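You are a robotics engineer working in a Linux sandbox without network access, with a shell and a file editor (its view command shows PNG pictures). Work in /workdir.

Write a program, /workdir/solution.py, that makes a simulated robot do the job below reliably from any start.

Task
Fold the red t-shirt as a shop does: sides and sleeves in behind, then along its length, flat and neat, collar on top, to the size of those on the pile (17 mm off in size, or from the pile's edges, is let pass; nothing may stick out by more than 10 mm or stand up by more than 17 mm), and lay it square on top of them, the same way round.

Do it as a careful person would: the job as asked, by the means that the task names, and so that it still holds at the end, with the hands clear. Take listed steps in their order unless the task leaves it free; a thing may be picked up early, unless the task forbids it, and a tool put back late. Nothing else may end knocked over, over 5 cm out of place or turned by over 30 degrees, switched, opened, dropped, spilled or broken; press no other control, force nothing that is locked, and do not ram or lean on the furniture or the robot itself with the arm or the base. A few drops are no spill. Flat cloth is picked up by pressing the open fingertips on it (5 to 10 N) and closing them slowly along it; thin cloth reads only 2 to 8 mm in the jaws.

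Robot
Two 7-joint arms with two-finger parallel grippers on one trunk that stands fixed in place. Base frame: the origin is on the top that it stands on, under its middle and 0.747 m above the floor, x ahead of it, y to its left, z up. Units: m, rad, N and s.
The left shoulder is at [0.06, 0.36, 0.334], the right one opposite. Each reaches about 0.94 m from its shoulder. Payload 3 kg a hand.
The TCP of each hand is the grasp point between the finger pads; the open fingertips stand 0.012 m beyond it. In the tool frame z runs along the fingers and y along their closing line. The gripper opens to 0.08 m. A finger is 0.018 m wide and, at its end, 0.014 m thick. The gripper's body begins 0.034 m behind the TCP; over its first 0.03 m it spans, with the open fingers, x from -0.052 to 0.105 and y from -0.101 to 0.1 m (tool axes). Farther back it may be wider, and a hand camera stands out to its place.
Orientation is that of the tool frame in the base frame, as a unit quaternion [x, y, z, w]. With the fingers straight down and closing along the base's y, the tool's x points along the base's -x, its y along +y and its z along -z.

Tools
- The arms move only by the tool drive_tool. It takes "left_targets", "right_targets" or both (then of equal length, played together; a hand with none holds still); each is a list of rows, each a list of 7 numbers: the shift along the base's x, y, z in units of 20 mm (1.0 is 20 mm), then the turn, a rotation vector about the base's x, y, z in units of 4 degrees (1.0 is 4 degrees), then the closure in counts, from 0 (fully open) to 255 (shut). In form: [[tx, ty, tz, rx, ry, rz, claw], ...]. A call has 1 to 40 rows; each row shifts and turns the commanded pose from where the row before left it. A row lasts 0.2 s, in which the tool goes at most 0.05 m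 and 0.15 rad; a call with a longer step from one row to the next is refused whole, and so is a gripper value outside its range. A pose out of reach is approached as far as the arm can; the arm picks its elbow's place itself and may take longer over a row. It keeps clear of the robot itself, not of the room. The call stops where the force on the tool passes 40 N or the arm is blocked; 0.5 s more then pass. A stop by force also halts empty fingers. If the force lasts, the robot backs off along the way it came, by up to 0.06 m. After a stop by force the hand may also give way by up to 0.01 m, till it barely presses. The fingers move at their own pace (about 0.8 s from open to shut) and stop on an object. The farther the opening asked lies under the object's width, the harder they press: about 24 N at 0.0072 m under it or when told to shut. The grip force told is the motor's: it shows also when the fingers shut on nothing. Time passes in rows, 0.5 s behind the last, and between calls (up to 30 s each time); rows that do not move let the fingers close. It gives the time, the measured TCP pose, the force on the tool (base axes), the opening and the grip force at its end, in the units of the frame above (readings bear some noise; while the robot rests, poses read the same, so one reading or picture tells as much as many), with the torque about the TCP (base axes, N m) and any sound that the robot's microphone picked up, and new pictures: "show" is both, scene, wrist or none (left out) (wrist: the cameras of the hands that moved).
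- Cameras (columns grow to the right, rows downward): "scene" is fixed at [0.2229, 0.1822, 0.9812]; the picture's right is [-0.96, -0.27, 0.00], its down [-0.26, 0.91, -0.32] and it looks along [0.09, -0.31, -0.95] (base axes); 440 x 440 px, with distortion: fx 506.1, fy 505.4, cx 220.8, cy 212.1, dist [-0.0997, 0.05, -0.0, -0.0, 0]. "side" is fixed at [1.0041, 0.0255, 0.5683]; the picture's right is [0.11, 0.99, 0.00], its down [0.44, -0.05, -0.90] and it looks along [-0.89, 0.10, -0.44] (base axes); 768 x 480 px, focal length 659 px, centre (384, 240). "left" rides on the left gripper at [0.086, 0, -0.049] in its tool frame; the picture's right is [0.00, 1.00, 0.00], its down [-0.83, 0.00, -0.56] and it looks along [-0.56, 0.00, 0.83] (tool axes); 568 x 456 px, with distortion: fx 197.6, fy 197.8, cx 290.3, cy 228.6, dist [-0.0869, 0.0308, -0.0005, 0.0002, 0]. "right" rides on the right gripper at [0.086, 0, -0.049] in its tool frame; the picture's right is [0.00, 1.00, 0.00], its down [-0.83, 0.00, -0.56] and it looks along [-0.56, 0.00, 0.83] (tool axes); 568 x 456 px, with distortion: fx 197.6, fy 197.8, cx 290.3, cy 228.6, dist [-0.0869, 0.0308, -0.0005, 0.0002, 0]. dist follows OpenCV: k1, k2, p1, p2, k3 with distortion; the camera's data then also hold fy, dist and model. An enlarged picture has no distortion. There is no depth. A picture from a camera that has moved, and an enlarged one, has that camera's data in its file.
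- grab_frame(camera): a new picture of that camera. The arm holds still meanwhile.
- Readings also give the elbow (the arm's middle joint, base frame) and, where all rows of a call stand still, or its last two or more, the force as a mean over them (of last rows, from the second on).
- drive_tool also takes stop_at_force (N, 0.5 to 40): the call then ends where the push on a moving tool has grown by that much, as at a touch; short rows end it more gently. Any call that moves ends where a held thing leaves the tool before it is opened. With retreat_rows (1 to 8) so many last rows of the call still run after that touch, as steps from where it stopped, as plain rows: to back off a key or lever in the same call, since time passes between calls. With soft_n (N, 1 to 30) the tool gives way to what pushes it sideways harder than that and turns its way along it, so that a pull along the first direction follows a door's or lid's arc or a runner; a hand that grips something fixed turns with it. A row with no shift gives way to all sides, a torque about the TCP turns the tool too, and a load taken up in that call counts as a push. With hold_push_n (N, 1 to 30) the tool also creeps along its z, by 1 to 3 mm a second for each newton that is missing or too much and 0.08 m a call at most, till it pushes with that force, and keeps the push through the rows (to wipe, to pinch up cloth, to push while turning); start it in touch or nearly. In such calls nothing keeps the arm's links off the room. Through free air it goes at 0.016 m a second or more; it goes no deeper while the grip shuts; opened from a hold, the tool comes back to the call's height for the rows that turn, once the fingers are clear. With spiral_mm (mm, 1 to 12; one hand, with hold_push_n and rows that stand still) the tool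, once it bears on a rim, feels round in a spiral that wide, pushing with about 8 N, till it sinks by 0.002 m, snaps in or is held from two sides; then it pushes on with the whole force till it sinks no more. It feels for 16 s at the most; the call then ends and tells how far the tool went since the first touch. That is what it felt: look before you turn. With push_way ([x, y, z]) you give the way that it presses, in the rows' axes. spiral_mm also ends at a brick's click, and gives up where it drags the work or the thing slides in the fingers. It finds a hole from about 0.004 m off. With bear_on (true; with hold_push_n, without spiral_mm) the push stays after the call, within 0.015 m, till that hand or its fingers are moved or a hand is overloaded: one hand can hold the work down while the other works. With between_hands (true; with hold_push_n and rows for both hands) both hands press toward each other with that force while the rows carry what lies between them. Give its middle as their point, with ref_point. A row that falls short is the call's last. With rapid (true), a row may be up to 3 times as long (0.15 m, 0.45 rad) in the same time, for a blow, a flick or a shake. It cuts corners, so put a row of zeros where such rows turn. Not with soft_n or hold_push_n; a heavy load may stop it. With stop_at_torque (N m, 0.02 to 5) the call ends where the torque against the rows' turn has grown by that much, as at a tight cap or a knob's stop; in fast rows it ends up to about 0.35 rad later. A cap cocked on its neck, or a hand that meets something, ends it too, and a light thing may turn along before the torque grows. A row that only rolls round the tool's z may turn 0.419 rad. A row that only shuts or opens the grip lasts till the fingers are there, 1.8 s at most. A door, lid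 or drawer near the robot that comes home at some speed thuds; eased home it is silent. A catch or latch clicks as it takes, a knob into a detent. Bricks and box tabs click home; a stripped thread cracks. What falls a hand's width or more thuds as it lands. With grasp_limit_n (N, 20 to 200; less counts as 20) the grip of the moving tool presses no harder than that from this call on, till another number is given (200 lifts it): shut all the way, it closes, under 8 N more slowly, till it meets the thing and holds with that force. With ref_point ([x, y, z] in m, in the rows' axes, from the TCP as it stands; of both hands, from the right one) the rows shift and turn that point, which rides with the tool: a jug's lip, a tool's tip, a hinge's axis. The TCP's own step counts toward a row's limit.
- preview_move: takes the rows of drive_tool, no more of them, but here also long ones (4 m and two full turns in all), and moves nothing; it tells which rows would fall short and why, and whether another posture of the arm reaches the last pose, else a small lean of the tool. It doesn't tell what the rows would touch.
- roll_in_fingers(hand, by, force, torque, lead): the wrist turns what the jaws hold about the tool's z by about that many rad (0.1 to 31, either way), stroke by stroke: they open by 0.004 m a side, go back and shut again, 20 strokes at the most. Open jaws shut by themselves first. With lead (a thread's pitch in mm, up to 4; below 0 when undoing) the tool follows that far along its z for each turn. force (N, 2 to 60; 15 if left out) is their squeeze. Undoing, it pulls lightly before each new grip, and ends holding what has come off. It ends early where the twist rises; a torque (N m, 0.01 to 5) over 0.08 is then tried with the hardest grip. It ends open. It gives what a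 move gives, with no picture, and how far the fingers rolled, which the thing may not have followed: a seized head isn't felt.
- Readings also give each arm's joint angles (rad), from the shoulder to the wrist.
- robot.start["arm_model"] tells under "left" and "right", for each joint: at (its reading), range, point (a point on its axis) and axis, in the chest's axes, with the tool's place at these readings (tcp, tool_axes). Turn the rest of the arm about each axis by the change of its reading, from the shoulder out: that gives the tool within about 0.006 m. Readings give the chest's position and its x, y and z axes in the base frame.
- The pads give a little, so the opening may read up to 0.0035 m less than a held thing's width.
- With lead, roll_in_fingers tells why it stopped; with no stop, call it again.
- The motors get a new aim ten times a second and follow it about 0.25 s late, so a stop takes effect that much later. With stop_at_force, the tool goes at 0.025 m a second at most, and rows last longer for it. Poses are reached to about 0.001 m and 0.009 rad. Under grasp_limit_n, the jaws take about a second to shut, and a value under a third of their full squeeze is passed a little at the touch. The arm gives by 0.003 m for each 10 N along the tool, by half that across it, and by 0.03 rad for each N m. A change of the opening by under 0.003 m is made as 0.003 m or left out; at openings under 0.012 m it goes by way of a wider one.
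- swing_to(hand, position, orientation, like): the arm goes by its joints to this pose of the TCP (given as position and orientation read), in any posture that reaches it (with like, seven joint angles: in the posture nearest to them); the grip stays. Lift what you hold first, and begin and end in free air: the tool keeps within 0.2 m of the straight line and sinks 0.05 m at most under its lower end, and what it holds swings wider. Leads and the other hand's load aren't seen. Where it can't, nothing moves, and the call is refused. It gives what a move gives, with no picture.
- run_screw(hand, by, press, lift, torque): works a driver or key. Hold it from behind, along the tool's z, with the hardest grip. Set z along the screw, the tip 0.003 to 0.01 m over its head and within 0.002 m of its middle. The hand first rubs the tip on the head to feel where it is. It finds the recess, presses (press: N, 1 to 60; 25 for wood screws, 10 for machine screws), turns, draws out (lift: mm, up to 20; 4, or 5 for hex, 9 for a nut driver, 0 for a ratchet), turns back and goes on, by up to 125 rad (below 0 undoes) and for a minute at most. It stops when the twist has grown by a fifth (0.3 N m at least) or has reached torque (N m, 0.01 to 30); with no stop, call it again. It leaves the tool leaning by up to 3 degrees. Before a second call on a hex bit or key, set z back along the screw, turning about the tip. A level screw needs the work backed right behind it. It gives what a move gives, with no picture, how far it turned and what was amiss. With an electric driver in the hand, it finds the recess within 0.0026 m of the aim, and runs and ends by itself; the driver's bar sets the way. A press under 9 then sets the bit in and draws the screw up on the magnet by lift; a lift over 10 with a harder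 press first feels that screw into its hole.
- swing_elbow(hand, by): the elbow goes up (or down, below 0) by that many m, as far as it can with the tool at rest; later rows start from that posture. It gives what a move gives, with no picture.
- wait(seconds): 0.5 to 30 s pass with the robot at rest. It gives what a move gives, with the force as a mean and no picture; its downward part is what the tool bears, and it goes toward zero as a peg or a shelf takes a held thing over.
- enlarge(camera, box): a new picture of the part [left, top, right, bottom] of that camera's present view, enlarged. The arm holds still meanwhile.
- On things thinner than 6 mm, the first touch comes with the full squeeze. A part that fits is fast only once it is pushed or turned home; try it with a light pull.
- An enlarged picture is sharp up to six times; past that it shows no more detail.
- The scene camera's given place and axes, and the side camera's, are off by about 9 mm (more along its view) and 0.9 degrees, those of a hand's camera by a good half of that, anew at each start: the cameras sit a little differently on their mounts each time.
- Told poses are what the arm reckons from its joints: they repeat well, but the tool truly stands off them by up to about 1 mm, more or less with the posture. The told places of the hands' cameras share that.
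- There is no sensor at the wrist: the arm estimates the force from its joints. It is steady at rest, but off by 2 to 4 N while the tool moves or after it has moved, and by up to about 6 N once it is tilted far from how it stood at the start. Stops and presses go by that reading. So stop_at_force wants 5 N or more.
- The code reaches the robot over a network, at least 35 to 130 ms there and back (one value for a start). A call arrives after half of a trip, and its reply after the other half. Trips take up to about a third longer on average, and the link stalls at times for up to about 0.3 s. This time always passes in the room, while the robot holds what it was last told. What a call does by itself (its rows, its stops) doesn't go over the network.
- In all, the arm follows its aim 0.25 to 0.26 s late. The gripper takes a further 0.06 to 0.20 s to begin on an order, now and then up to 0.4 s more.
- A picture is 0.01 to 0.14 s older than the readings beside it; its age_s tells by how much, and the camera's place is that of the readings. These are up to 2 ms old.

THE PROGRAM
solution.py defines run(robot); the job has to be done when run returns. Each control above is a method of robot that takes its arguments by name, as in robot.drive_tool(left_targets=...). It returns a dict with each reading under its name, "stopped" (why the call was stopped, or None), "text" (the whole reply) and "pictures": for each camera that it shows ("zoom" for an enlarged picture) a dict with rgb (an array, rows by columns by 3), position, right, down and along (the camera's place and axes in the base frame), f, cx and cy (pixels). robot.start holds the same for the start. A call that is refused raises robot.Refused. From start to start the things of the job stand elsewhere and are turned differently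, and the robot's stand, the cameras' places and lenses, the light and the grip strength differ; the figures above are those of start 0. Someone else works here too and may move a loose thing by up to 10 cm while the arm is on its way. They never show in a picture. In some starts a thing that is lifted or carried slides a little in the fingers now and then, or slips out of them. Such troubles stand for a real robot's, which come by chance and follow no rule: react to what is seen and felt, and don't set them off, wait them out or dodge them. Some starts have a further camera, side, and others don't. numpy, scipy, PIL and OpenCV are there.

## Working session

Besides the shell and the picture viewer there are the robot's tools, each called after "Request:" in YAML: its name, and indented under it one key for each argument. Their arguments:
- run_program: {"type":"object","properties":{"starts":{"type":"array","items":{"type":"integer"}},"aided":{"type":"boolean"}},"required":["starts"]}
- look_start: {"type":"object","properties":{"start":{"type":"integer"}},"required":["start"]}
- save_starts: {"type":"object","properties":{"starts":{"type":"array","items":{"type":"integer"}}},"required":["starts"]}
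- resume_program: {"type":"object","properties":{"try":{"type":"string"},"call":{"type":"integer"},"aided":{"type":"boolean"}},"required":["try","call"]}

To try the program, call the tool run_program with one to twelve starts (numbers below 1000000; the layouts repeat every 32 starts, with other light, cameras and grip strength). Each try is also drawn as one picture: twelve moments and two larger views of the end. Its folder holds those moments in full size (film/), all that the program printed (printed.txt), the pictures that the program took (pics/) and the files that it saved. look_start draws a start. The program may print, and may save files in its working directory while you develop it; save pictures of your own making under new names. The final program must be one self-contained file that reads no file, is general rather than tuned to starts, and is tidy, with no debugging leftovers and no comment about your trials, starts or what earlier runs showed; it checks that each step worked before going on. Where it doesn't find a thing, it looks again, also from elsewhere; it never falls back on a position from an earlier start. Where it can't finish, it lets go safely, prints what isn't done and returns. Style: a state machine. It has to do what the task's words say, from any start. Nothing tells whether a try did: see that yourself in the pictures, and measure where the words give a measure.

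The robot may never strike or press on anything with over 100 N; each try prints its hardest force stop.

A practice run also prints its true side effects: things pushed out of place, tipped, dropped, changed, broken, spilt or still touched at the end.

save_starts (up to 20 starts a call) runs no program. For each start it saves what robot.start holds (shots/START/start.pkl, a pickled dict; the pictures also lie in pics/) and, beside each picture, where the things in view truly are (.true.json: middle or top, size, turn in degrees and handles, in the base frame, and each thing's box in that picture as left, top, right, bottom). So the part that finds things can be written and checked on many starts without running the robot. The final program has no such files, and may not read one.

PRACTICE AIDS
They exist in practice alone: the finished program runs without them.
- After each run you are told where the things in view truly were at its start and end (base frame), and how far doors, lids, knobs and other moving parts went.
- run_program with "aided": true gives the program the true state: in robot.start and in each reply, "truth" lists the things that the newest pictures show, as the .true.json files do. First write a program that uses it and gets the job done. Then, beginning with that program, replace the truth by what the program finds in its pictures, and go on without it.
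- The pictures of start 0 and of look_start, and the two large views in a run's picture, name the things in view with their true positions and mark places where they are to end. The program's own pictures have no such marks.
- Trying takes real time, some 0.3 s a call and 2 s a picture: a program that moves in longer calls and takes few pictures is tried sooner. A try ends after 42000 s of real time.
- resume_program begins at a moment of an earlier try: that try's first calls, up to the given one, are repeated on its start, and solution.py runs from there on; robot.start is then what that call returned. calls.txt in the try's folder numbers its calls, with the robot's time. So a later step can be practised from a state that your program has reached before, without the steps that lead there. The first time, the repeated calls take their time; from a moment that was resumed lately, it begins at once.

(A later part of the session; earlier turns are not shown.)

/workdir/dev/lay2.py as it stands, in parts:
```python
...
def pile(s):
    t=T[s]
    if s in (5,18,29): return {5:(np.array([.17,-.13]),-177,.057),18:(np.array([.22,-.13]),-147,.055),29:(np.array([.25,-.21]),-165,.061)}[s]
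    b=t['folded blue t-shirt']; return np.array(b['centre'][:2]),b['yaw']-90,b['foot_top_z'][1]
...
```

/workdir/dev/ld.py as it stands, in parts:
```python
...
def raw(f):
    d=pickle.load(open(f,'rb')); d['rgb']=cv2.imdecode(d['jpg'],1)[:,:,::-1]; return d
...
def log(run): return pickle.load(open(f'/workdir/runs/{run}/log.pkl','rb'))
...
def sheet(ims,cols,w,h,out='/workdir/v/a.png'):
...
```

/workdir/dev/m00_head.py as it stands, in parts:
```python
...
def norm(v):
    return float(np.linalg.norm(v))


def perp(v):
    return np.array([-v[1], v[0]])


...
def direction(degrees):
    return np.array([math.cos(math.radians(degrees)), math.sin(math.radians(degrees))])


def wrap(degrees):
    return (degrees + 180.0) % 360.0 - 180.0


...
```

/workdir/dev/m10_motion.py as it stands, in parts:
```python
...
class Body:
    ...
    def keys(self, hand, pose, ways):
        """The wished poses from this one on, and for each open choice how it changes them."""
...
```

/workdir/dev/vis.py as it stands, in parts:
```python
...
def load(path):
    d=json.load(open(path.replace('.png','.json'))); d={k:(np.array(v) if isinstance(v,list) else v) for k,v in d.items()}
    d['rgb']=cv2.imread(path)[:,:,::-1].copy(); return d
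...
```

```bash
cd /workdir/dev; cat world.py; cat all.sh; ls ../runs/031_start54; tail -40 ../runs/031_start54/notes.txt
```

```text
"""offline stand-in with scripted cloth: python3 world.py layouts..."""
from ld import *
import fake,time,traceback,math
T0=pickle.load(open('/workdir/dev/truth0.pkl','rb'))
HEAP=np.array([[0.088,-0.086],[0.1,-0.09],[0.105,0.01],[0.085,0.07],[0.005,0.112],[-0.07,0.08],[-0.11,0.02],[-0.1,-0.07],[0.02,-0.09]])
class Ortho:
    def __init__(s,polys):
        s.rgb=np.full((900,1000,3),190,np.uint8); s.size=np.array([1000,900]); s.position=np.array([.3,0,5.])
        for p,c in polys: cv2.fillPoly(s.rgb,[np.int32(s.project(p)*8)],c,cv2.LINE_AA,3)
    def project(s,p): return (np.asarray(p)[...,1::-1]+[1.0,0.5])/0.002
    def unhidden(s,p): return np.ones(p.shape[:-1],bool)
def job(s):
    r=fake.Fake(S,s); j=S.Job(r)
    P=pickle.load(open(glob.glob(f'/workdir/runs/0*_start{s}/survey.pkl')[0],'rb'))['pictures']
    j.bench.picture=lambda h,data=None:S.Picture(P[h]); j.survey(); j.body.table=j.bench.table.height; j.bench.rest(); return j
def rigid(a,b,p):
    t=S.heading(b[1]-b[0])-S.heading(a[1]-a[0]); return S.Frame(b.mean(0),t).place(p-a.mean(0))
def explain(body,P):
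    st={**body.now,**P.first}; paths={h:np.array([[*w.tip,w.yaw,w.pitch,w.roll] for w in v])[None] for h,v in P.ways.items()}; J,left=body.margins(paths,st,8)
    for i in range(len(next(iter(P.ways.values())))):
        print('  ',*[f"{h[0]} {np.round(p[0,i,:3],2).tolist()}{np.round(p[0,i,3:]).astype(int).tolist()}" for h,p in paths.items()],*[f"{h[0]}.{k}{v[0,i].argmin()}={v[0,i].min():.3f}" for (h,k),v in left.items() if v[0,i].min()<dict(reach=.18,aim=-.02,room=.035,floor=.014)[k]])
def play(s,verbose=False):
    j=job(s); b=j.bench; t=T0[s]['red t-shirt']; c=np.array(t['centre'][:2]); out=[]; shots=[]
    W=dict(poly=S.Frame(c,S.heading(np.array(t['own_corners'][3][:2])-c)+44).place(HEAP),state=None)
    pile=b.pile.frame.place(S.pattern(-.0945,.0945,S.LENGTH-.229)-[S.LENGTH-.229+(.229-b.pile.size[0])/2,0])
    b.picture=lambda h,data=None:Ortho([(pile,(60,100,150)),(W['poly'],(150,60,50))]); b.enlarged=lambda h,p,_:p
    def after(ways):
        st=W['state']; a=np.array([w[2].tip[:2] for w in W['plan'].ways.values()]); e=np.array([w[-3].tip[:2] for w in ways.values()]); w=next(iter(ways.values()))
        if st=='gather': W['poly']=W['poly']+e[0]-a[0]
        elif st in('draw_out','turn_round'): W['poly']=S.Frame(e[0],S.heading(e[0]-w[-6].tip[:2])).place([[0.012,0],[-0.2,0.08],[-0.42,0.11],[-0.43,0.02],[-0.45,0.02],[-0.475,-0.06],[-0.35,-0.1]])
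        elif st=='spread':
            f=S.Frame(e.mean(0),S.heading(e[0]-e[1])-90); p=S.pattern(); p[:,0]=np.minimum(p[:,0],0.34); o=np.mean([v[1].tip[:2] for v in ways.values()],0); W['poly']=S.Frame(o,f.angle).place(p+[0.04,0])
        elif st=='lay_by_hem': W['poly']=S.Frame(e.mean(0),S.heading(e[0]-e[1])-90).place(S.pattern()-[0.01,0])
        elif st in('fold_side','fold_length'):
            n=S.unit((a-e).sum(0)); p=W['poly']+0.011*n; cut=((a+e)/2@n).mean()+0.003; W['poly']=p-np.maximum(p@n-cut,0)[:,None]*n
            if st=='fold_length':
                f=S.Frame(W['poly'].mean(0),S.heading(-n)); o=f.own(W['poly']); W['poly']=f.place(S.pattern(-.0925,.0925,S.LENGTH-.225)-[S.LENGTH-.225-o[:,0].min(),-(o[:,1].min()+o[:,1].max())/2])
        elif st=='slide': W['poly']=rigid(a,e,W['poly']) if len(a)==2 else W['poly']+e[0]-a[0]
        elif st=='carry': W['poly']=pile
        shots.append((W['poly'].copy(),a,e,st))
    for name in('carry','push'):
        if hasattr(b,name): setattr(b,name,(lambda f:lambda ways,*k:(f(ways,*k),after(ways if isinstance(ways,dict) else ways.ways))[0])(getattr(b,name)))
    plan0=j.body.plan
    def plan(o,*k):
        t=time.process_time()
        try: P=plan0(o,*k)
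        except S.NoWay as e: out.append(f'[{str(e)[11:] if verbose else "x"} {time.process_time()-t:.0f}s]'); raise
        if len(next(iter(P.ways.values())))>3: W['plan']=P; out.append(f'{P.cost:.0f}'+(f'/{time.process_time()-t:.0f}s' if time.process_time()-t>2 else ''))
        if os.environ.get('D')==W['state'] and len(next(iter(P.ways.values())))>3: explain(j.body,P)
        return P
    j.body.plan=plan; state=j.inspect
    try:
        for _ in range(30):
            if not state: break
            W['state']=state.__name__
            if not state.__name__.startswith(('inspect','check')): out.append(state.__name__)
            state=state()
    except S.Trouble as e: out.append(f'!!! {e}')
    print(s,*out,flush=True)
    im=Ortho([(np.array([b.table.normal*(b.table.far+d)+S.perp(b.table.normal)*w for d,w in((0,1),(0,-1),(1,-1),(1,1))]),(90,90,90)),(pile,(60,100,150))]+[(np.array([[x,y*k] for x,y in((-.1,.26),(.16,.26),(.16,.46),(-.1,.46))]),(30,30,30)) for k in(1,-1)]+[(np.array([0.06*S.direction(a) for a in range(0,360,30)]),(30,30,30))])
    for i,(p,a,e,st) in enumerate(shots): cv2.polylines(im.rgb,[np.int32(im.project(p))],1,{'g':(0,0,0),'d':(255,255,0),'s':(0,160,0),'l':(255,0,0),'f':(0,0,255)}.get(st[0] if st!='slide' else 'x',(255,0,255)),2)
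    cv2.imwrite(f'/tmp/w/lay{s}.png',im.rgb[200:620,150:850][::-1,::-1,::-1])
if __name__=='__main__':
    for s in map(int,sys.argv[1:]): play(s,os.environ.get('V'))
cd /workdir/dev; export OMP_NUM_THREADS=1 OPENBLAS_NUM_THREADS=1
python3 world.py $(seq 0 2 31) > /tmp/w/a0.txt 2>&1 & python3 world.py $(seq 1 2 31) > /tmp/w/a1.txt 2>&1; wait; sort -n /tmp/w/a0.txt /tmp/w/a1.txt
python3 -c "
from ld import *
sheet([(cv2.imread(f'/tmp/w/lay{s}.png')[:,:,::-1],str(s)) for s in range(32)],5,320,192)"
calls.txt
film
film.png
log.pkl
notes.txt
p002_left.pkl
p003_right.pkl
p005_left.pkl
p006_right.pkl
p007_zoom.pkl
p008_zoom.pkl
p011_left.pkl
p012_zoom.pkl
p018_right.pkl
p019_zoom.pkl
p023_left.pkl
p024_right.pkl
p025_zoom.pkl
p026_zoom.pkl
p029_right.pkl
p037_left.pkl
p038_right.pkl
p039_zoom.pkl
p040_zoom.pkl
p042_left.pkl
p043_right.pkl
p051_left.pkl
p052_right.pkl
p053_zoom.pkl
p054_zoom.pkl
p057_left.pkl
p058_right.pkl
p066_left.pkl
p067_right.pkl
p068_zoom.pkl
p069_zoom.pkl
p072_left.pkl
p073_right.pkl
p079_left.pkl
p080_right.pkl
p081_zoom.pkl
p082_zoom.pkl
p084_left.pkl
p085_right.pkl
p093_left.pkl
p094_right.pkl
p095_zoom.pkl
p096_zoom.pkl
p099_left.pkl
p100_right.pkl
p108_left.pkl
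p109_right.pkl
p110_zoom.pkl
p111_zoom.pkl
pics
printed.txt
snaps.pkl
solution.py
#0 (m0) survey t 0.0 w 0 open 0.22 top 0.057
#3 (m1) gauge t 2.2 w 3 open 0.22 top 0.057
   plan 0 of 1 cost 0.5 s 0.0 l [0.413, 0.138][-32, 6]->[0.413, 0.138, 0.012][-32, 6, 0]
   touch l [0.4123, 0.1374, -0.0063] F[0.3, -1.2, 2.7]
   plan 0 of 1 cost 0.7 s 0.1 r [0.388, -0.112][32, 7]->[0.388, -0.112, 0.012][32, 7, 0]
   touch r [0.3868, -0.1119, -0.0058] F[-0.8, -0.6, 1.3]
#22 (m22) inspect t 23.4 w 18 open 0.22 top 0.057
#26 (m22) draw_out t 23.4 w 20 open 0.22 top 0.057
   plan 0 of 6 cost 1.3 s 0.2 r [0.251, -0.075][97, 11]->[0.363, -0.295, 0.013][105, 6, -18]
   press r z0.0024 y0.0044 F[0.4, -0.3, 7.1]
   shut 0.003
#35 (m35) inspect t 44.6 w 117 open 0.5 top 0.031
#40 (m36) spread t 48.3 w 121 open 0.5 top 0.031
   plan 0 of 8 cost 1.7 s 0.1 l [0.45, 0.148][-39, 3]->[0.497, 0.219, 0.013][-36, 3, -1] r [0.357, -0.29][4, 18]->[0.458, -0.232, 0.013][4, 9, 1]
   press l z0.0019 y0.0039 F[-0.3, 0.0, 5.4] r z0.0028 y0.0048 F[-0.8, -0.8, 2.1]
   shut 0.004 0.003
#49 (m49) inspect t 65.7 w 207 open 0.52 top 0.035
#54 (m50) spread t 67.5 w 211 open 0.52 top 0.035
   plan 0 of 8 cost 2.7 s 0.3 l [0.329, 0.139][4, 10]->[0.496, 0.213, 0.013][16, 1, -5] r [0.46, -0.235][15, 5]->[0.458, -0.225, 0.013][14, 8, 1]
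   press l z0.0015 y0.0036 F[-1.7, 2.4, 16.2] r z0.0040 y0.0030 F[-1.8, -0.1, 7.7]
   shut 0.002 0.003
#64 (m64) inspect t 90.9 w 322 open 0.59 top 0.039
#69 (m65) lay_by_hem t 92.7 w 326 open 0.59 top 0.039
   plan 0 of 12 cost 4.7 s 0.7 l [0.354, 0.169][-78, 11]->[0.172, 0.141, 0.005][-90, 27, -11] r [0.3, -0.11][37, 11]->[0.148, -0.142, 0.005][22, 36, -13]
   press l z0.0022 y0.0022 F[-2.8, 0.1, 9.1] r z0.0023 y0.0023 F[-2.4, -0.7, 6.5]
   shut 0.002 0.003
#77 (m77) inspect t 116.8 w 422 open 0.96 top 0.008
#82 (m78) fold_side t 120.0 w 426 open 0.96 top 0.008
   plan 0 of 8 cost 2.1 s 0.2 l [0.141, -0.147][3, 4]->[0.148, -0.058, 0.007][18, 14, -2] r [0.449, -0.258][-5, 6]->[0.47, 0.001, 0.007][-6, 1, 0]
   press l z0.0019 y0.0039 F[-1.1, 0.5, 11.5] r z0.0021 y0.0021 F[-2.0, -0.8, 2.6]
   shut 0.004 0.004
#90 (m90) check_folds t 138.4 w 511 open 0.72 top 0.022
#96 (m92) fold_side t 142.5 w 515 open 0.72 top 0.022
   plan 0 of 8 cost 0.7 s 0.1 l [0.488, 0.201][-4, 2]->[0.47, -0.059, 0.007][-4, 0, 0] r [0.169, 0.134][-7, 0]->[0.164, 0.06, 0.007][-14, 3, 2]
   press l z0.0017 y0.0037 F[-0.7, 0.3, 9.6] r z0.0023 y0.0024 F[-1.1, -1.4, 6.8]
   shut 0.002 0.002
#105 (m105) check_folds t 167.5 w 640 open 0.53 top 0.024
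#111 (m107) fold_length t 171.8 w 645 open 0.53 top 0.024
HALT
END t 171.8 w 645
```

```bash
cd /workdir/dev; python3 ov.py 4 031_start54 && echo ok; python3 - <<'E'
from ld import *
L=log('031_start54')
for e in L[::-1]:
    if e.get('truth'):
        for t in e['truth']: print(t)
        break
E
```

```text
ok
{'name': 'red t-shirt', 'centre': [0.365, -0.017, -0.001], 'corners': [[0.151, 0.1, -0.001], [0.133, -0.081, -0.003], [0.539, -0.117, -0.012], [0.558, 0.053, -0.002]], 'top_z': 0.024, 'own_corners': [[0.142, -0.039, 0.019], [0.144, 0.053, 0.012], [0.466, -0.053, 0.011], [0.478, 0.017, 0.007]], 'lies_open': 0.53, 'neck': [0.543, -0.035, -0.033]}
```

View /workdir/v/a.png

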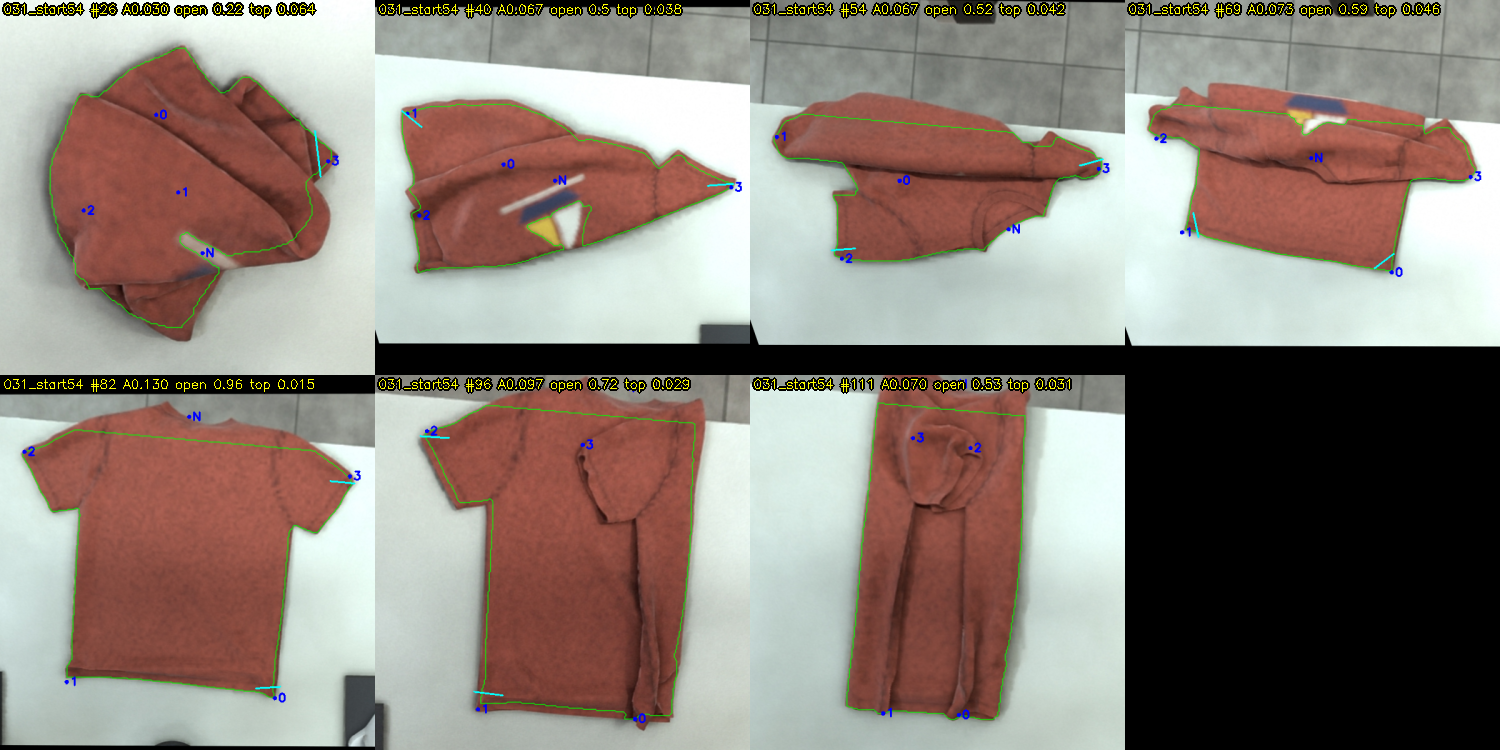

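View /workdir/runs/031_start54/film.png

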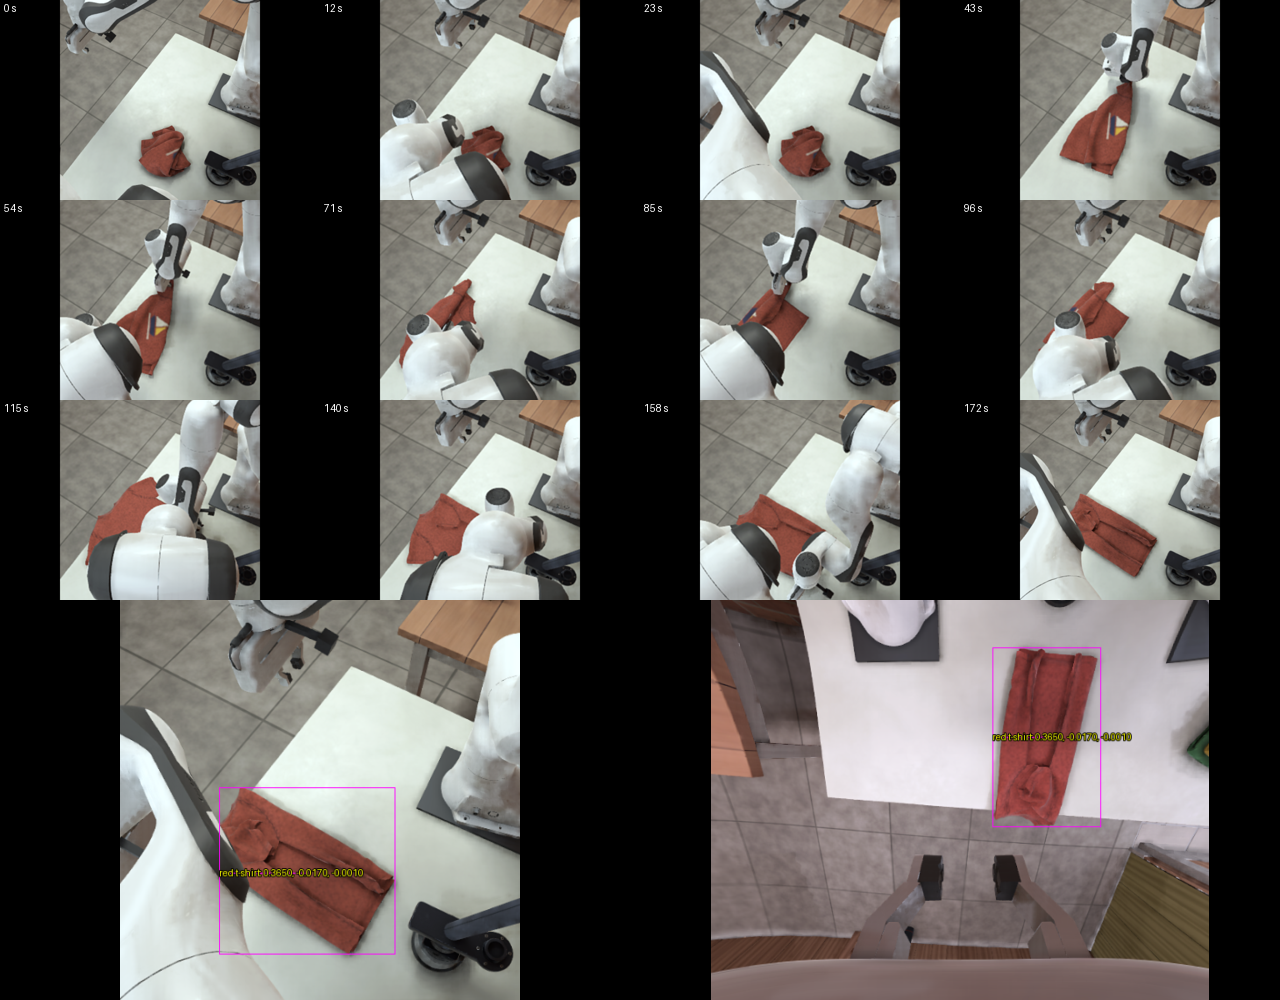

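```bash
cd /workdir/dev; ls ../runs/027_start0 ../runs/028_start0 | tr '\n' ' '; python3 - <<'E'
from ld import *
import json
ims=[(raw(f)['rgb'],f[-14:]) for f in sorted(glob.glob('../runs/027_start0/p*.pkl'))]
sheet(ims,4,380,270)
import collections
for f in sorted(glob.glob('../shots/*/pics/*.true.json'))[:400]:
    for t in json.load(open(f)):
        if isinstance(t,dict) and 'pile' in t['name'] or isinstance(t,dict) and 'folded' in t['name']: print(f.split('/')[2],{k:v for k,v in t.items() if k in('size','top_z','name')}); break
E
```

```text
../runs/027_start0: calls.txt film film.png log.pkl notes.txt p003_left.pkl p005_side.pkl p007_side.pkl p009_side.pkl p011_side.pkl p014_left.pkl p015_zoom.pkl p016_side.pkl pics printed.txt solution.py  ../runs/028_start0: calls.txt film film.png log.pkl notes.txt p005_side.pkl p008_left.pkl p009_zoom.pkl p010_side.pkl p015_side.pkl p018_left.pkl p019_zoom.pkl p020_side.pkl pics printed.txt solution.py 
```

View /workdir/v/a.png

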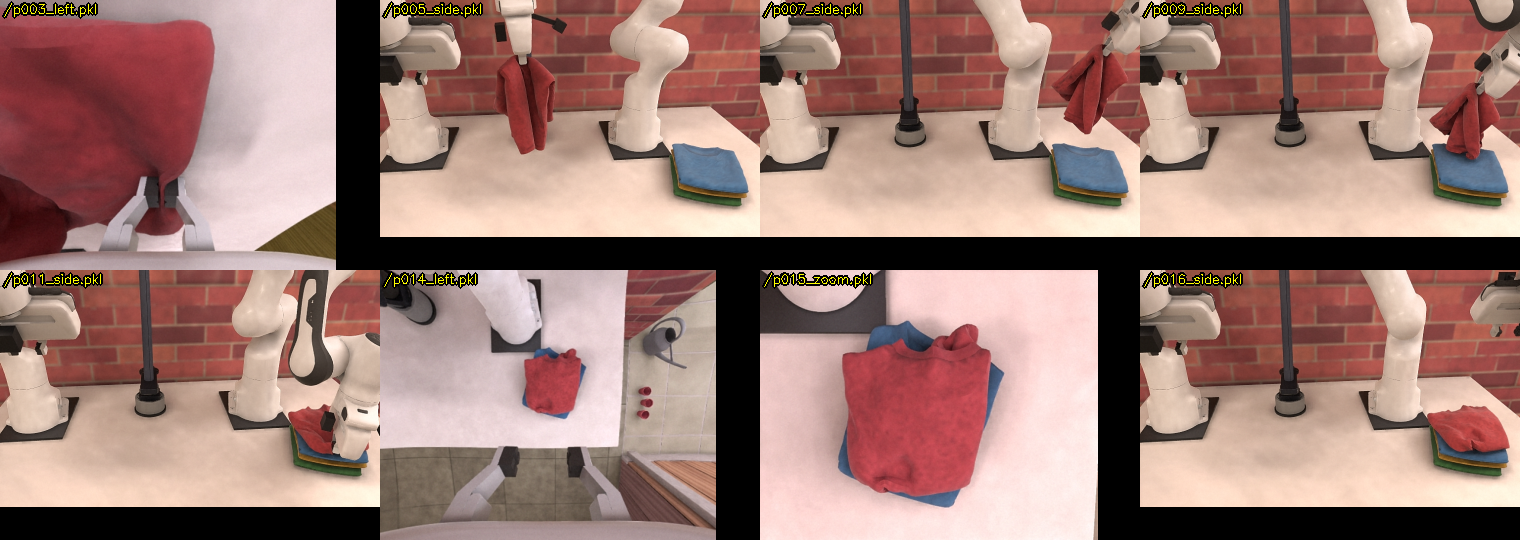

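```bash
cd /workdir/dev; python3 - <<'E'
import pickle
T0=pickle.load(open('truth0.pkl','rb'))
print(T0[0].keys())
for k,v in T0[0].items():
    if 'shirt' in k or 'pile' in k: print(v)
for s in T0:
    for k,v in T0[s].items():
        if 'pile' in k: print(s,{a:b for a,b in v.items() if a not in('name','box')})
E
cat ../runs/027_start0/notes.txt | tail -5; cat ../runs/027_start0/printed.txt | tail
```

```text
dict_keys(['red t-shirt', 'folded blue t-shirt', 'folded yellow t-shirt', 'folded green t-shirt'])
{'name': 'red t-shirt', 'centre': [0.292, 0.045, 0.014], 'corners': [[0.248, 0.13, 0.009], [0.209, -0.028, 0.003], [0.391, -0.037, -0.002], [0.385, 0.107, 0.008]], 'top_z': 0.058, 'own_corners': [[0.328, 0.087, -0.004], [0.291, 0.038, -0.006], [0.236, 0.087, -0.006], [0.38, -0.041, -0.006]], 'lies_open': 0.22, 'neck': [0.265, -0.006, -0.005], 'box': [-85, -71, 129, 84]}
{'name': 'folded blue t-shirt', 'centre': [0.279, 0.497, 0.045], 'size': [0.189, 0.229, 0.021], 'yaw': 71.0, 'tilt': 0, 'foot_top_z': [0.034, 0.055], 'box': [345, -44, 578, 88]}
{'name': 'folded yellow t-shirt', 'centre': [0.271, 0.503, 0.023], 'size': [0.189, 0.229, 0.021], 'yaw': 72.0, 'tilt': 0, 'foot_top_z': [0.011, 0.036], 'box': [345, -12, 386, 59]}
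{'name': 'folded green t-shirt', 'centre': [0.275, 0.494, 0.003], 'size': [0.189, 0.229, 0.021], 'yaw': 70.0, 'tilt': 0, 'foot_top_z': [-0.01, 0.015], 'box': [332, -16, 443, 92]}
plan 1.243 [[-109.0, -27.0, 9.0], [-109.0, -27.0, 9.0], [-109.0, -26.0, 12.0], [-109.0, -16.0, 14.0], [-109.0, -7.0, 2.0], [-109.0, -7.0, 2.0], [-109.0, -7.0, 2.0], [-110.0, -7.0, 8.0]]
#11 laid t 165.7 w 179 | l [0.375, 0.466, 0.077] F[-3.9, 2.0, 10.7] o0.0043 | r [0.425, -0.201, 0.37] F[-2.1, 0.3, -1.6] o0.0335
      [[0.179, 0.546, 0.06], [0.267, 0.497, 0.064], [0.28, 0.504, 0.098], [0.278, 0.46, 0.082]] [0.218, 0.506, 0.108] 0.2 0.113
#16 end t 172.8 w 216 | l [0.366, 0.48, 0.37] F[1.0, 1.8, -1.4] o0.0402 | r [0.425, -0.2, 0.37] F[-1.8, -0.7, -0.4] o0.0335
      [[0.181, 0.548, 0.057], [0.265, 0.498, 0.063], [0.269, 0.509, 0.098], [0.269, 0.463, 0.082]] [0.206, 0.511, 0.098] 0.21 0.109
```

```bash
cd /workdir/dev; cat lay2.py; python3 - <<'E'
import pickle,numpy as np
T0=pickle.load(open('truth0.pkl','rb'))
for s in sorted(T0):
    v=T0[s].get('folded blue t-shirt'); c=np.array(v['centre'][:2])
    print(s,c.tolist(),v['yaw'],v['size'],v['foot_top_z'][1],'dL %.2f dR %.2f'%(np.linalg.norm(c-[.06,.36]),np.linalg.norm(c-[.06,-.36])),len(T0[s]))
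E
cat fake.py
```

```text
import sys,pickle,glob,time; sys.path.insert(0,'/workdir/dev')
exec(open('/workdir/dev/m00_head.py').read()+open('/workdir/dev/m10_motion.py').read())
import fake
np.set_printoptions(precision=2,suppress=True,linewidth=170)
S=sys.modules[__name__]
T=pickle.load(open('/workdir/dev/truth0.pkl','rb')); E=pickle.load(open('/workdir/dev/edges.pkl','rb'))
class Box:
    def __init__(s,c,ang,top): s.c=c; s.u=direction(ang); s.top=top
    def distance(s,p):
        d=p[...,:2]-s.c
        return np.maximum(np.maximum(abs(d@s.u)-0.12,abs(d@perp(s.u))-0.10),p[...,2]-s.top)
def pile(s):
    t=T[s]
    if s in (5,18,29): return {5:(np.array([.17,-.13]),-177,.057),18:(np.array([.22,-.13]),-147,.055),29:(np.array([.25,-.21]),-165,.061)}[s]
    b=t['folded blue t-shirt']; return np.array(b['centre'][:2]),b['yaw']-90,b['foot_top_z'][1]
def body(s):
    b=Body(fake.Fake(S,s)); c,ang,top=pile(s); b.table=top-0.062; b.pile=Box(c,ang,top)
    a,d=E[s]; n=direction(a)
    b.walls=[(n,d)] if d>0.58 else [(-n,0.78-d)]
    return b,c,ang,top
if __name__=='__main__':
  for s in map(int,sys.argv[1:]) if sys.argv[1:] else range(32):
    b,c,ang,top=body(s); u=direction(ang); v=perp(u); v=v*np.sign(v[1]); t0=time.time(); res=[]
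    for off in (0,0.04,0.08,0.12,0.21):
        opts=[]
        for fl in ((1,-1),(1,1),(-1,-1),(-1,1)):
            w={}
            for h,f in zip(HANDS,fl):
                q=c+0.105*u+SIDE[h]*0.078*v; yaw=heading(-f*v); L=0.21-off
                w[h]=[Way(at(q-L*u,top+0.22),yaw,give=(20,40,40)),Way(at(q-0.5*L*u,top+0.12),yaw,give=(12,35,30)),Way(at(q,top+0.012),yaw,give=(6,30,20))]
            opts.append(w)
        try:
            P=b.plan(opts,enough=15); res.append(f'{off}: {P.cost:.0f} opt{P.index} '+' '.join(str(np.array([[wrap(x.yaw-o.yaw),x.pitch,x.roll] for x,o in zip(P.ways[h],opts[P.index][h])])[[0,-1]].round().astype(int).tolist()) for h in HANDS)); break
        except NoWay as e: why=e
    print(s,c.round(2),res or why,round(time.time()-t0,1),flush=True)
0 [0.279, 0.497] 71.0 [0.189, 0.229, 0.021] 0.055 dL 0.26 dR 0.88 4
1 [0.216, 0.567] 83.0 [0.189, 0.229, 0.021] 0.06 dL 0.26 dR 0.94 2
2 [0.4, 0.418] 72.0 [0.189, 0.229, 0.021] 0.057 dL 0.34 dR 0.85 4
3 [0.334, 0.395] 63.0 [0.189, 0.229, 0.021] 0.058 dL 0.28 dR 0.80 4
4 [0.342, -0.422] -82.0 [0.189, 0.229, 0.021] 0.059 dL 0.83 dR 0.29 4
"""kinematic stand-in for dry runs"""
import pickle, numpy as np, json
from scipy.spatial.transform import Rotation
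class Fake:
    class Refused(Exception): pass
    def __init__(s,S,start=0):
        s.S=S; s.start=pickle.load(open(f'/workdir/shots/{start}/start.pkl','rb'))
        s.start['truth']=json.load(open(f'/workdir/shots/{start}/pics/000_scene.true.json'))['things']
        s.l={k:v for k,v in s.start.items() if k not in('pictures','arm_model')}
        s.arms={h:S.Arm(s.start['arm_model'][h],np.array(s.start['chest position'])) for h in S.HANDS}; s.floor=-0.006
    def drive_tool(s,**kw):
        l=dict(s.l); n=0; l['stopped']=None
        for h in s.S.HANDS:
            rows=kw.get(h+'_targets')
            if not rows: continue
            p=np.array(l[h+'_position']); R=Rotation.from_quat(l[h+'_orientation']).as_matrix(); q=np.array(l[h+'_joint angles']); path=[]
            for r in rows:
                p=p+np.array(r[:3])*0.02; R=Rotation.from_rotvec(np.radians(r[3:6])*4).as_matrix()@R
                if 'stop_at_force' in kw and (p+0.012*R[:,2])[2]<s.floor: p[2]=s.floor-0.012*R[2,2]; l['stopped']='the push grew by as much as was asked'
                e=Rotation.from_matrix(R@s.S.FINGERS_DOWN).as_euler('ZYX',degrees=True); path.append(np.r_[p+0.012*R[:,2],e*[1,1,-1]])
            q=s.arms[h].follow(q,np.array([path]),4)[0][0,-1]
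            l[h+'_position']=list(p); l[h+'_orientation']=list(Rotation.from_matrix(R).as_quat()); l[h+'_joint angles']=list(q); l[h+'_opening']=max(0.003,0.08*(1-rows[-1][6]/255)); n=len(rows)
        l['t']=round(l['t']+0.5+0.2*n,1); l['text']=''; s.l=l; return l
    def enlarge(s,**kw): return s.l
    def grab_frame(s,**kw): return s.l
    def wait(s,**kw): return s.l
    def swing_to(s,hand,position,orientation,like):
        l=dict(s.l); R=Rotation.from_quat(orientation).as_matrix(); e=Rotation.from_matrix(R@s.S.FINGERS_DOWN).as_euler('ZYX',degrees=True)
        q=s.arms[hand].follow(np.array(like),np.r_[np.array(position)+0.012*R[:,2],e*[1,1,-1]][None,None],30)[0][0,-1]
        l[hand+'_position']=list(position); l[hand+'_orientation']=list(orientation); l[hand+'_joint angles']=list(q); l['t']+=2.8; l['stopped']=None; s.l=l; return lTraceback (most recent call last):
  File "<stdin>", line 4, in <module>
TypeError: 'NoneType' object is not subscriptable
```

```bash
cd /workdir/dev; python3 - <<'E'
from lay2 import *
for s in range(32):
    c,ang,top=pile(s); u=direction(ang); v=perp(u); far=np.array([.06,-.36*np.sign(c[1])])
    cs=[c+a*.105*u+b*.08*v for a in(1,-1) for b in(1,-1)]
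    print(s,c.tolist(),'fold dir',round(wrap(ang)),'far-hand dist to corners (fold,fold,collar,collar)',[round(norm(p-far),2) for p in cs],'near',[round(norm(p-far*[1,-1]),2) for p in cs],E[s][0],round(E[s][1],2))
E
```

```text
0 [0.279, 0.497] fold dir -19 far-hand dist to corners (fold,fold,collar,collar) [0.96, 0.8, 0.98, 0.82] near [0.39, 0.29, 0.29, 0.13] 0.0 0.53
1 [0.216, 0.567] fold dir -7 far-hand dist to corners (fold,fold,collar,collar) [1.03, 0.87, 1.02, 0.86] near [0.38, 0.28, 0.31, 0.15] 3.0 0.51
2 [0.4, 0.418] fold dir -18 far-hand dist to corners (fold,fold,collar,collar) [0.94, 0.79, 0.93, 0.77] near [0.48, 0.42, 0.31, 0.22] -15.0 0.44
3 [0.334, 0.395] fold dir -27 far-hand dist to corners (fold,fold,collar,collar) [0.88, 0.72, 0.9, 0.75] near [0.41, 0.34, 0.27, 0.14] -6.0 0.48
4 [0.342, -0.422] fold dir -172 far-hand dist to corners (fold,fold,collar,collar) [0.9, 0.74, 0.94, 0.78] near [0.25, 0.17, 0.42, 0.38] 12.0 0.68
5 [0.17, -0.13] fold dir -177 far-hand dist to corners (fold,fold,collar,collar) [0.58, 0.42, 0.61, 0.46] near [0.14, 0.3, 0.27, 0.38] -6.0 0.66
6 [0.306, 0.247] fold dir 16 far-hand dist to corners (fold,fold,collar,collar) [0.78, 0.67, 0.67, 0.53] near [0.32, 0.4, 0.14, 0.28] 4.0 0.5
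7 [0.374, -0.514] fold dir 165 far-hand dist to corners (fold,fold,collar,collar) [0.94, 0.8, 1.06, 0.93] near [0.28, 0.24, 0.47, 0.45] 9.0 0.71
8 [0.229, 0.558] fold dir -27 far-hand dist to corners (fold,fold,collar,collar) [0.99, 0.83, 1.04, 0.9] near [0.37, 0.24, 0.34, 0.18] -1.0 0.53
9 [0.193, 0.572] fold dir -7 far-hand dist to corners (fold,fold,collar,collar) [1.03, 0.87, 1.02, 0.87] near [0.37, 0.26, 0.31, 0.15] -2.0 0.46
10 [0.304, 0.532] fold dir -8 far-hand dist to corners (fold,fold,collar,collar) [1.02, 0.87, 1.0, 0.84] near [0.43, 0.35, 0.31, 0.17] -10.0 0.45
11 [0.192, 0.569] fold dir 12 far-hand dist to corners (fold,fold,collar,collar) [1.05, 0.91, 0.99, 0.83] near [0.38, 0.29, 0.27, 0.12] -9.0 0.4
12 [0.381, -0.523] fold dir 163 far-hand dist to corners (fold,fold,collar,collar) [0.95, 0.81, 1.07, 0.95] near [0.29, 0.25, 0.48, 0.46] 13.0 0.68
13 [0.273, 0.456] fold dir -24 far-hand dist to corners (fold,fold,collar,collar) [0.91, 0.75, 0.94, 0.79] near [0.36, 0.28, 0.26, 0.11] 0.0 0.47
14 [0.323, 0.487] fold dir -51 far-hand dist to corners (fold,fold,collar,collar) [0.9, 0.76, 1.01, 0.89] near [0.4, 0.27, 0.37, 0.21] -30.0 0.38
15 [0.189, 0.534] fold dir -27 far-hand dist to corners (fold,fold,collar,collar) [0.95, 0.8, 1.02, 0.87] near [0.33, 0.19, 0.3, 0.15] -13.0 0.39
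16 [0.311, 0.449] fold dir 5 far-hand dist to corners (fold,fold,collar,collar) [0.96, 0.82, 0.89, 0.74] near [0.39, 0.36, 0.21, 0.15] -5.0 0.49
17 [0.408, 0.484] fold dir -60 far-hand dist to corners (fold,fold,collar,collar) [0.92, 0.79, 1.04, 0.92] near [0.48, 0.33, 0.45, 0.29] -32.0 0.33
18 [0.22, -0.13] fold dir -147 far-hand dist to corners (fold,fold,collar,collar) [0.63, 0.48, 0.58, 0.42] near [0.16, 0.24, 0.37, 0.41] 9.0 0.68
19 [0.212, -0.515] fold dir -147 far-hand dist to corners (fold,fold,collar,collar) [1.01, 0.87, 0.93, 0.78] near [0.3, 0.15, 0.33, 0.2] 14.0 0.63
20 [0.301, -0.461] fold dir 162 far-hand dist to corners (fold,fold,collar,collar) [0.87, 0.73, 0.98, 0.86] near [0.19, 0.17, 0.38, 0.37] 7.0 0.71
21 [0.183, -0.594] fold dir -174 far-hand dist to corners (fold,fold,collar,collar) [1.04, 0.89, 1.05, 0.89] near [0.33, 0.17, 0.38, 0.26] 8.0 0.68
22 [0.293, 0.499] fold dir -23 far-hand dist to corners (fold,fold,collar,collar) [0.96, 0.8, 0.99, 0.83] near [0.4, 0.3, 0.3, 0.15] -5.0 0.51
23 [0.35, 0.544] fold dir 1 far-hand dist to corners (fold,fold,collar,collar) [1.06, 0.92, 1.0, 0.84] near [0.47, 0.41, 0.32, 0.21] -5.0 0.48
24 [0.287, 0.447] fold dir -30 far-hand dist to corners (fold,fold,collar,collar) [0.9, 0.74, 0.95, 0.8] near [0.37, 0.28, 0.27, 0.12] 0.0 0.53
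25 [0.299, 0.39] fold dir 15 far-hand dist to corners (fold,fold,collar,collar) [0.91, 0.79, 0.81, 0.66] near [0.35, 0.36, 0.14, 0.17] 2.0 0.53
26 [0.244, -0.577] fold dir -149 far-hand dist to corners (fold,fold,collar,collar) [1.07, 0.92, 1.0, 0.85] near [0.37, 0.21, 0.39, 0.25] 12.0 0.63
27 [0.296, 0.268] fold dir 11 far-hand dist to corners (fold,fold,collar,collar) [0.8, 0.67, 0.7, 0.55] near [0.32, 0.38, 0.12, 0.24] 6.0 0.48
28 [0.388, 0.37] fold dir -37 far-hand dist to corners (fold,fold,collar,collar) [0.86, 0.7, 0.91, 0.76] near [0.46, 0.38, 0.32, 0.2] -11.0 0.48
29 [0.25, -0.21] fold dir -165 far-hand dist to corners (fold,fold,collar,collar) [0.68, 0.52, 0.69, 0.54] near [0.12, 0.21, 0.33, 0.37] 11.0 0.69
30 [0.388, 0.39] fold dir -20 far-hand dist to corners (fold,fold,collar,collar) [0.91, 0.75, 0.9, 0.74] near [0.46, 0.41, 0.29, 0.2] -9.0 0.49
31 [0.38, 0.415] fold dir -10 far-hand dist to corners (fold,fold,collar,collar) [0.94, 0.79, 0.9, 0.74] near [0.45, 0.41, 0.28, 0.2] -10.0 0.49
```

```bash
cd /workdir/dev; cat calls.py; grep -B3 -A1 STOP ../runs/031_start*/notes.txt | cut -c9-260 | sed 's/notes.txt//' | head -70; grep -h -i "hardest" ../runs/03[12]*/printed.txt
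```

```text
from ld import *
run=sys.argv[1]; L=log(run); tb=[v for v in snaps(run).values()][-1]['bench']['table'].height
for n in map(int,sys.argv[2:]):
    e=L[n-1]
    if e['call']!='drive_tool': print(n,e['call']); continue
    for h in S.HANDS:
        if h+'_targets' in e['kw']:
            p=pose(e,h); print(n,h[0],np.round(p[:2],3).tolist(),f'z{p[2]-tb:.4f}',np.round(p[3:],1).tolist(),'F',e[h+'_ft_force'],'T',e[h+'_ft_torque'],'o',e[h+'_opening'],'dz',[round(r[2]*20,1) for r in e['kw'][h+'_targets']][:12],e['kw'][h+'_targets'][-1][6],(e['stopped'] or '')[:20])
031_start32/-#40 (m36) spread t 54.3 w 143 open 0.49 top 0.041
031_start32/-   plan 0 of 8 cost 1.6 s 0.1 l [0.375, 0.185][-15, 11]->[0.496, 0.24, 0.013][-9, 5, -2] r [0.364, -0.289][12, 17]->[0.496, -0.24, 0.013][11, 5, 0]
031_start32/-   press l z0.0018 y0.0038 F[-1.4, 1.8, 5.5] r z0.0012 y0.0032 F[-5.3, 0.5, 27.5]
031_start32/:STOP 48 stopped in row 2 (right hand): the force on the tool passed its limit at 50 N (the readings are from after the stop); the commanded pose is now the measured one
031_start32/-   shut 0.005 0.016

031_start32/-#51 (m51) inspect t 70.8 w 206 open 0.49 top 0.041
031_start32/-#56 (m52) spread t 72.5 w 208 open 0.49 top 0.041
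031_start32/-   plan 0 of 8 cost 1.7 s 0.1 l [0.376, 0.187][-11, 11]->[0.496, 0.237, 0.013][-5, 4, -2] r [0.355, -0.281][-8, 16]->[0.496, -0.237, 0.013][-10, 4, 2]
031_start32/:STOP 62 stopped in row 2 (right hand): the force on the tool passed its limit at 78 N (the readings are from after the stop); the commanded pose is now the measured one
031_start32/-PRINT spread: a move was stopped: stopped in row 2 (right hand): the force on the tool passed its limit at 78 N (the readings are from after the stop); the commanded pose is now the measured one

031_start33/-#96 (m92) lay_by_hem t 163.5 w 632 open 0.52 top 0.039
031_start33/-   plan 0 of 12 cost 4.0 s 0.6 l [0.315, 0.149][-71, 14]->[0.16, 0.138, 0.01][-85, 28, -11] r [0.304, -0.127][44, 11]->[0.16, -0.138, 0.01][22, 37, -12]
031_start33/-   press l z0.0023 y0.0024 F[1.4, 1.2, 4.8] r z0.0028 y0.0028 F[-0.3, 0.0, 4.3]
031_start33/:STOP 102 stopped in row 2 (left hand): the force on the tool passed its limit at 48 N (the readings are from after the stop); the commanded pose is now the measured one
031_start33/-   shut 0.003 0.004
```

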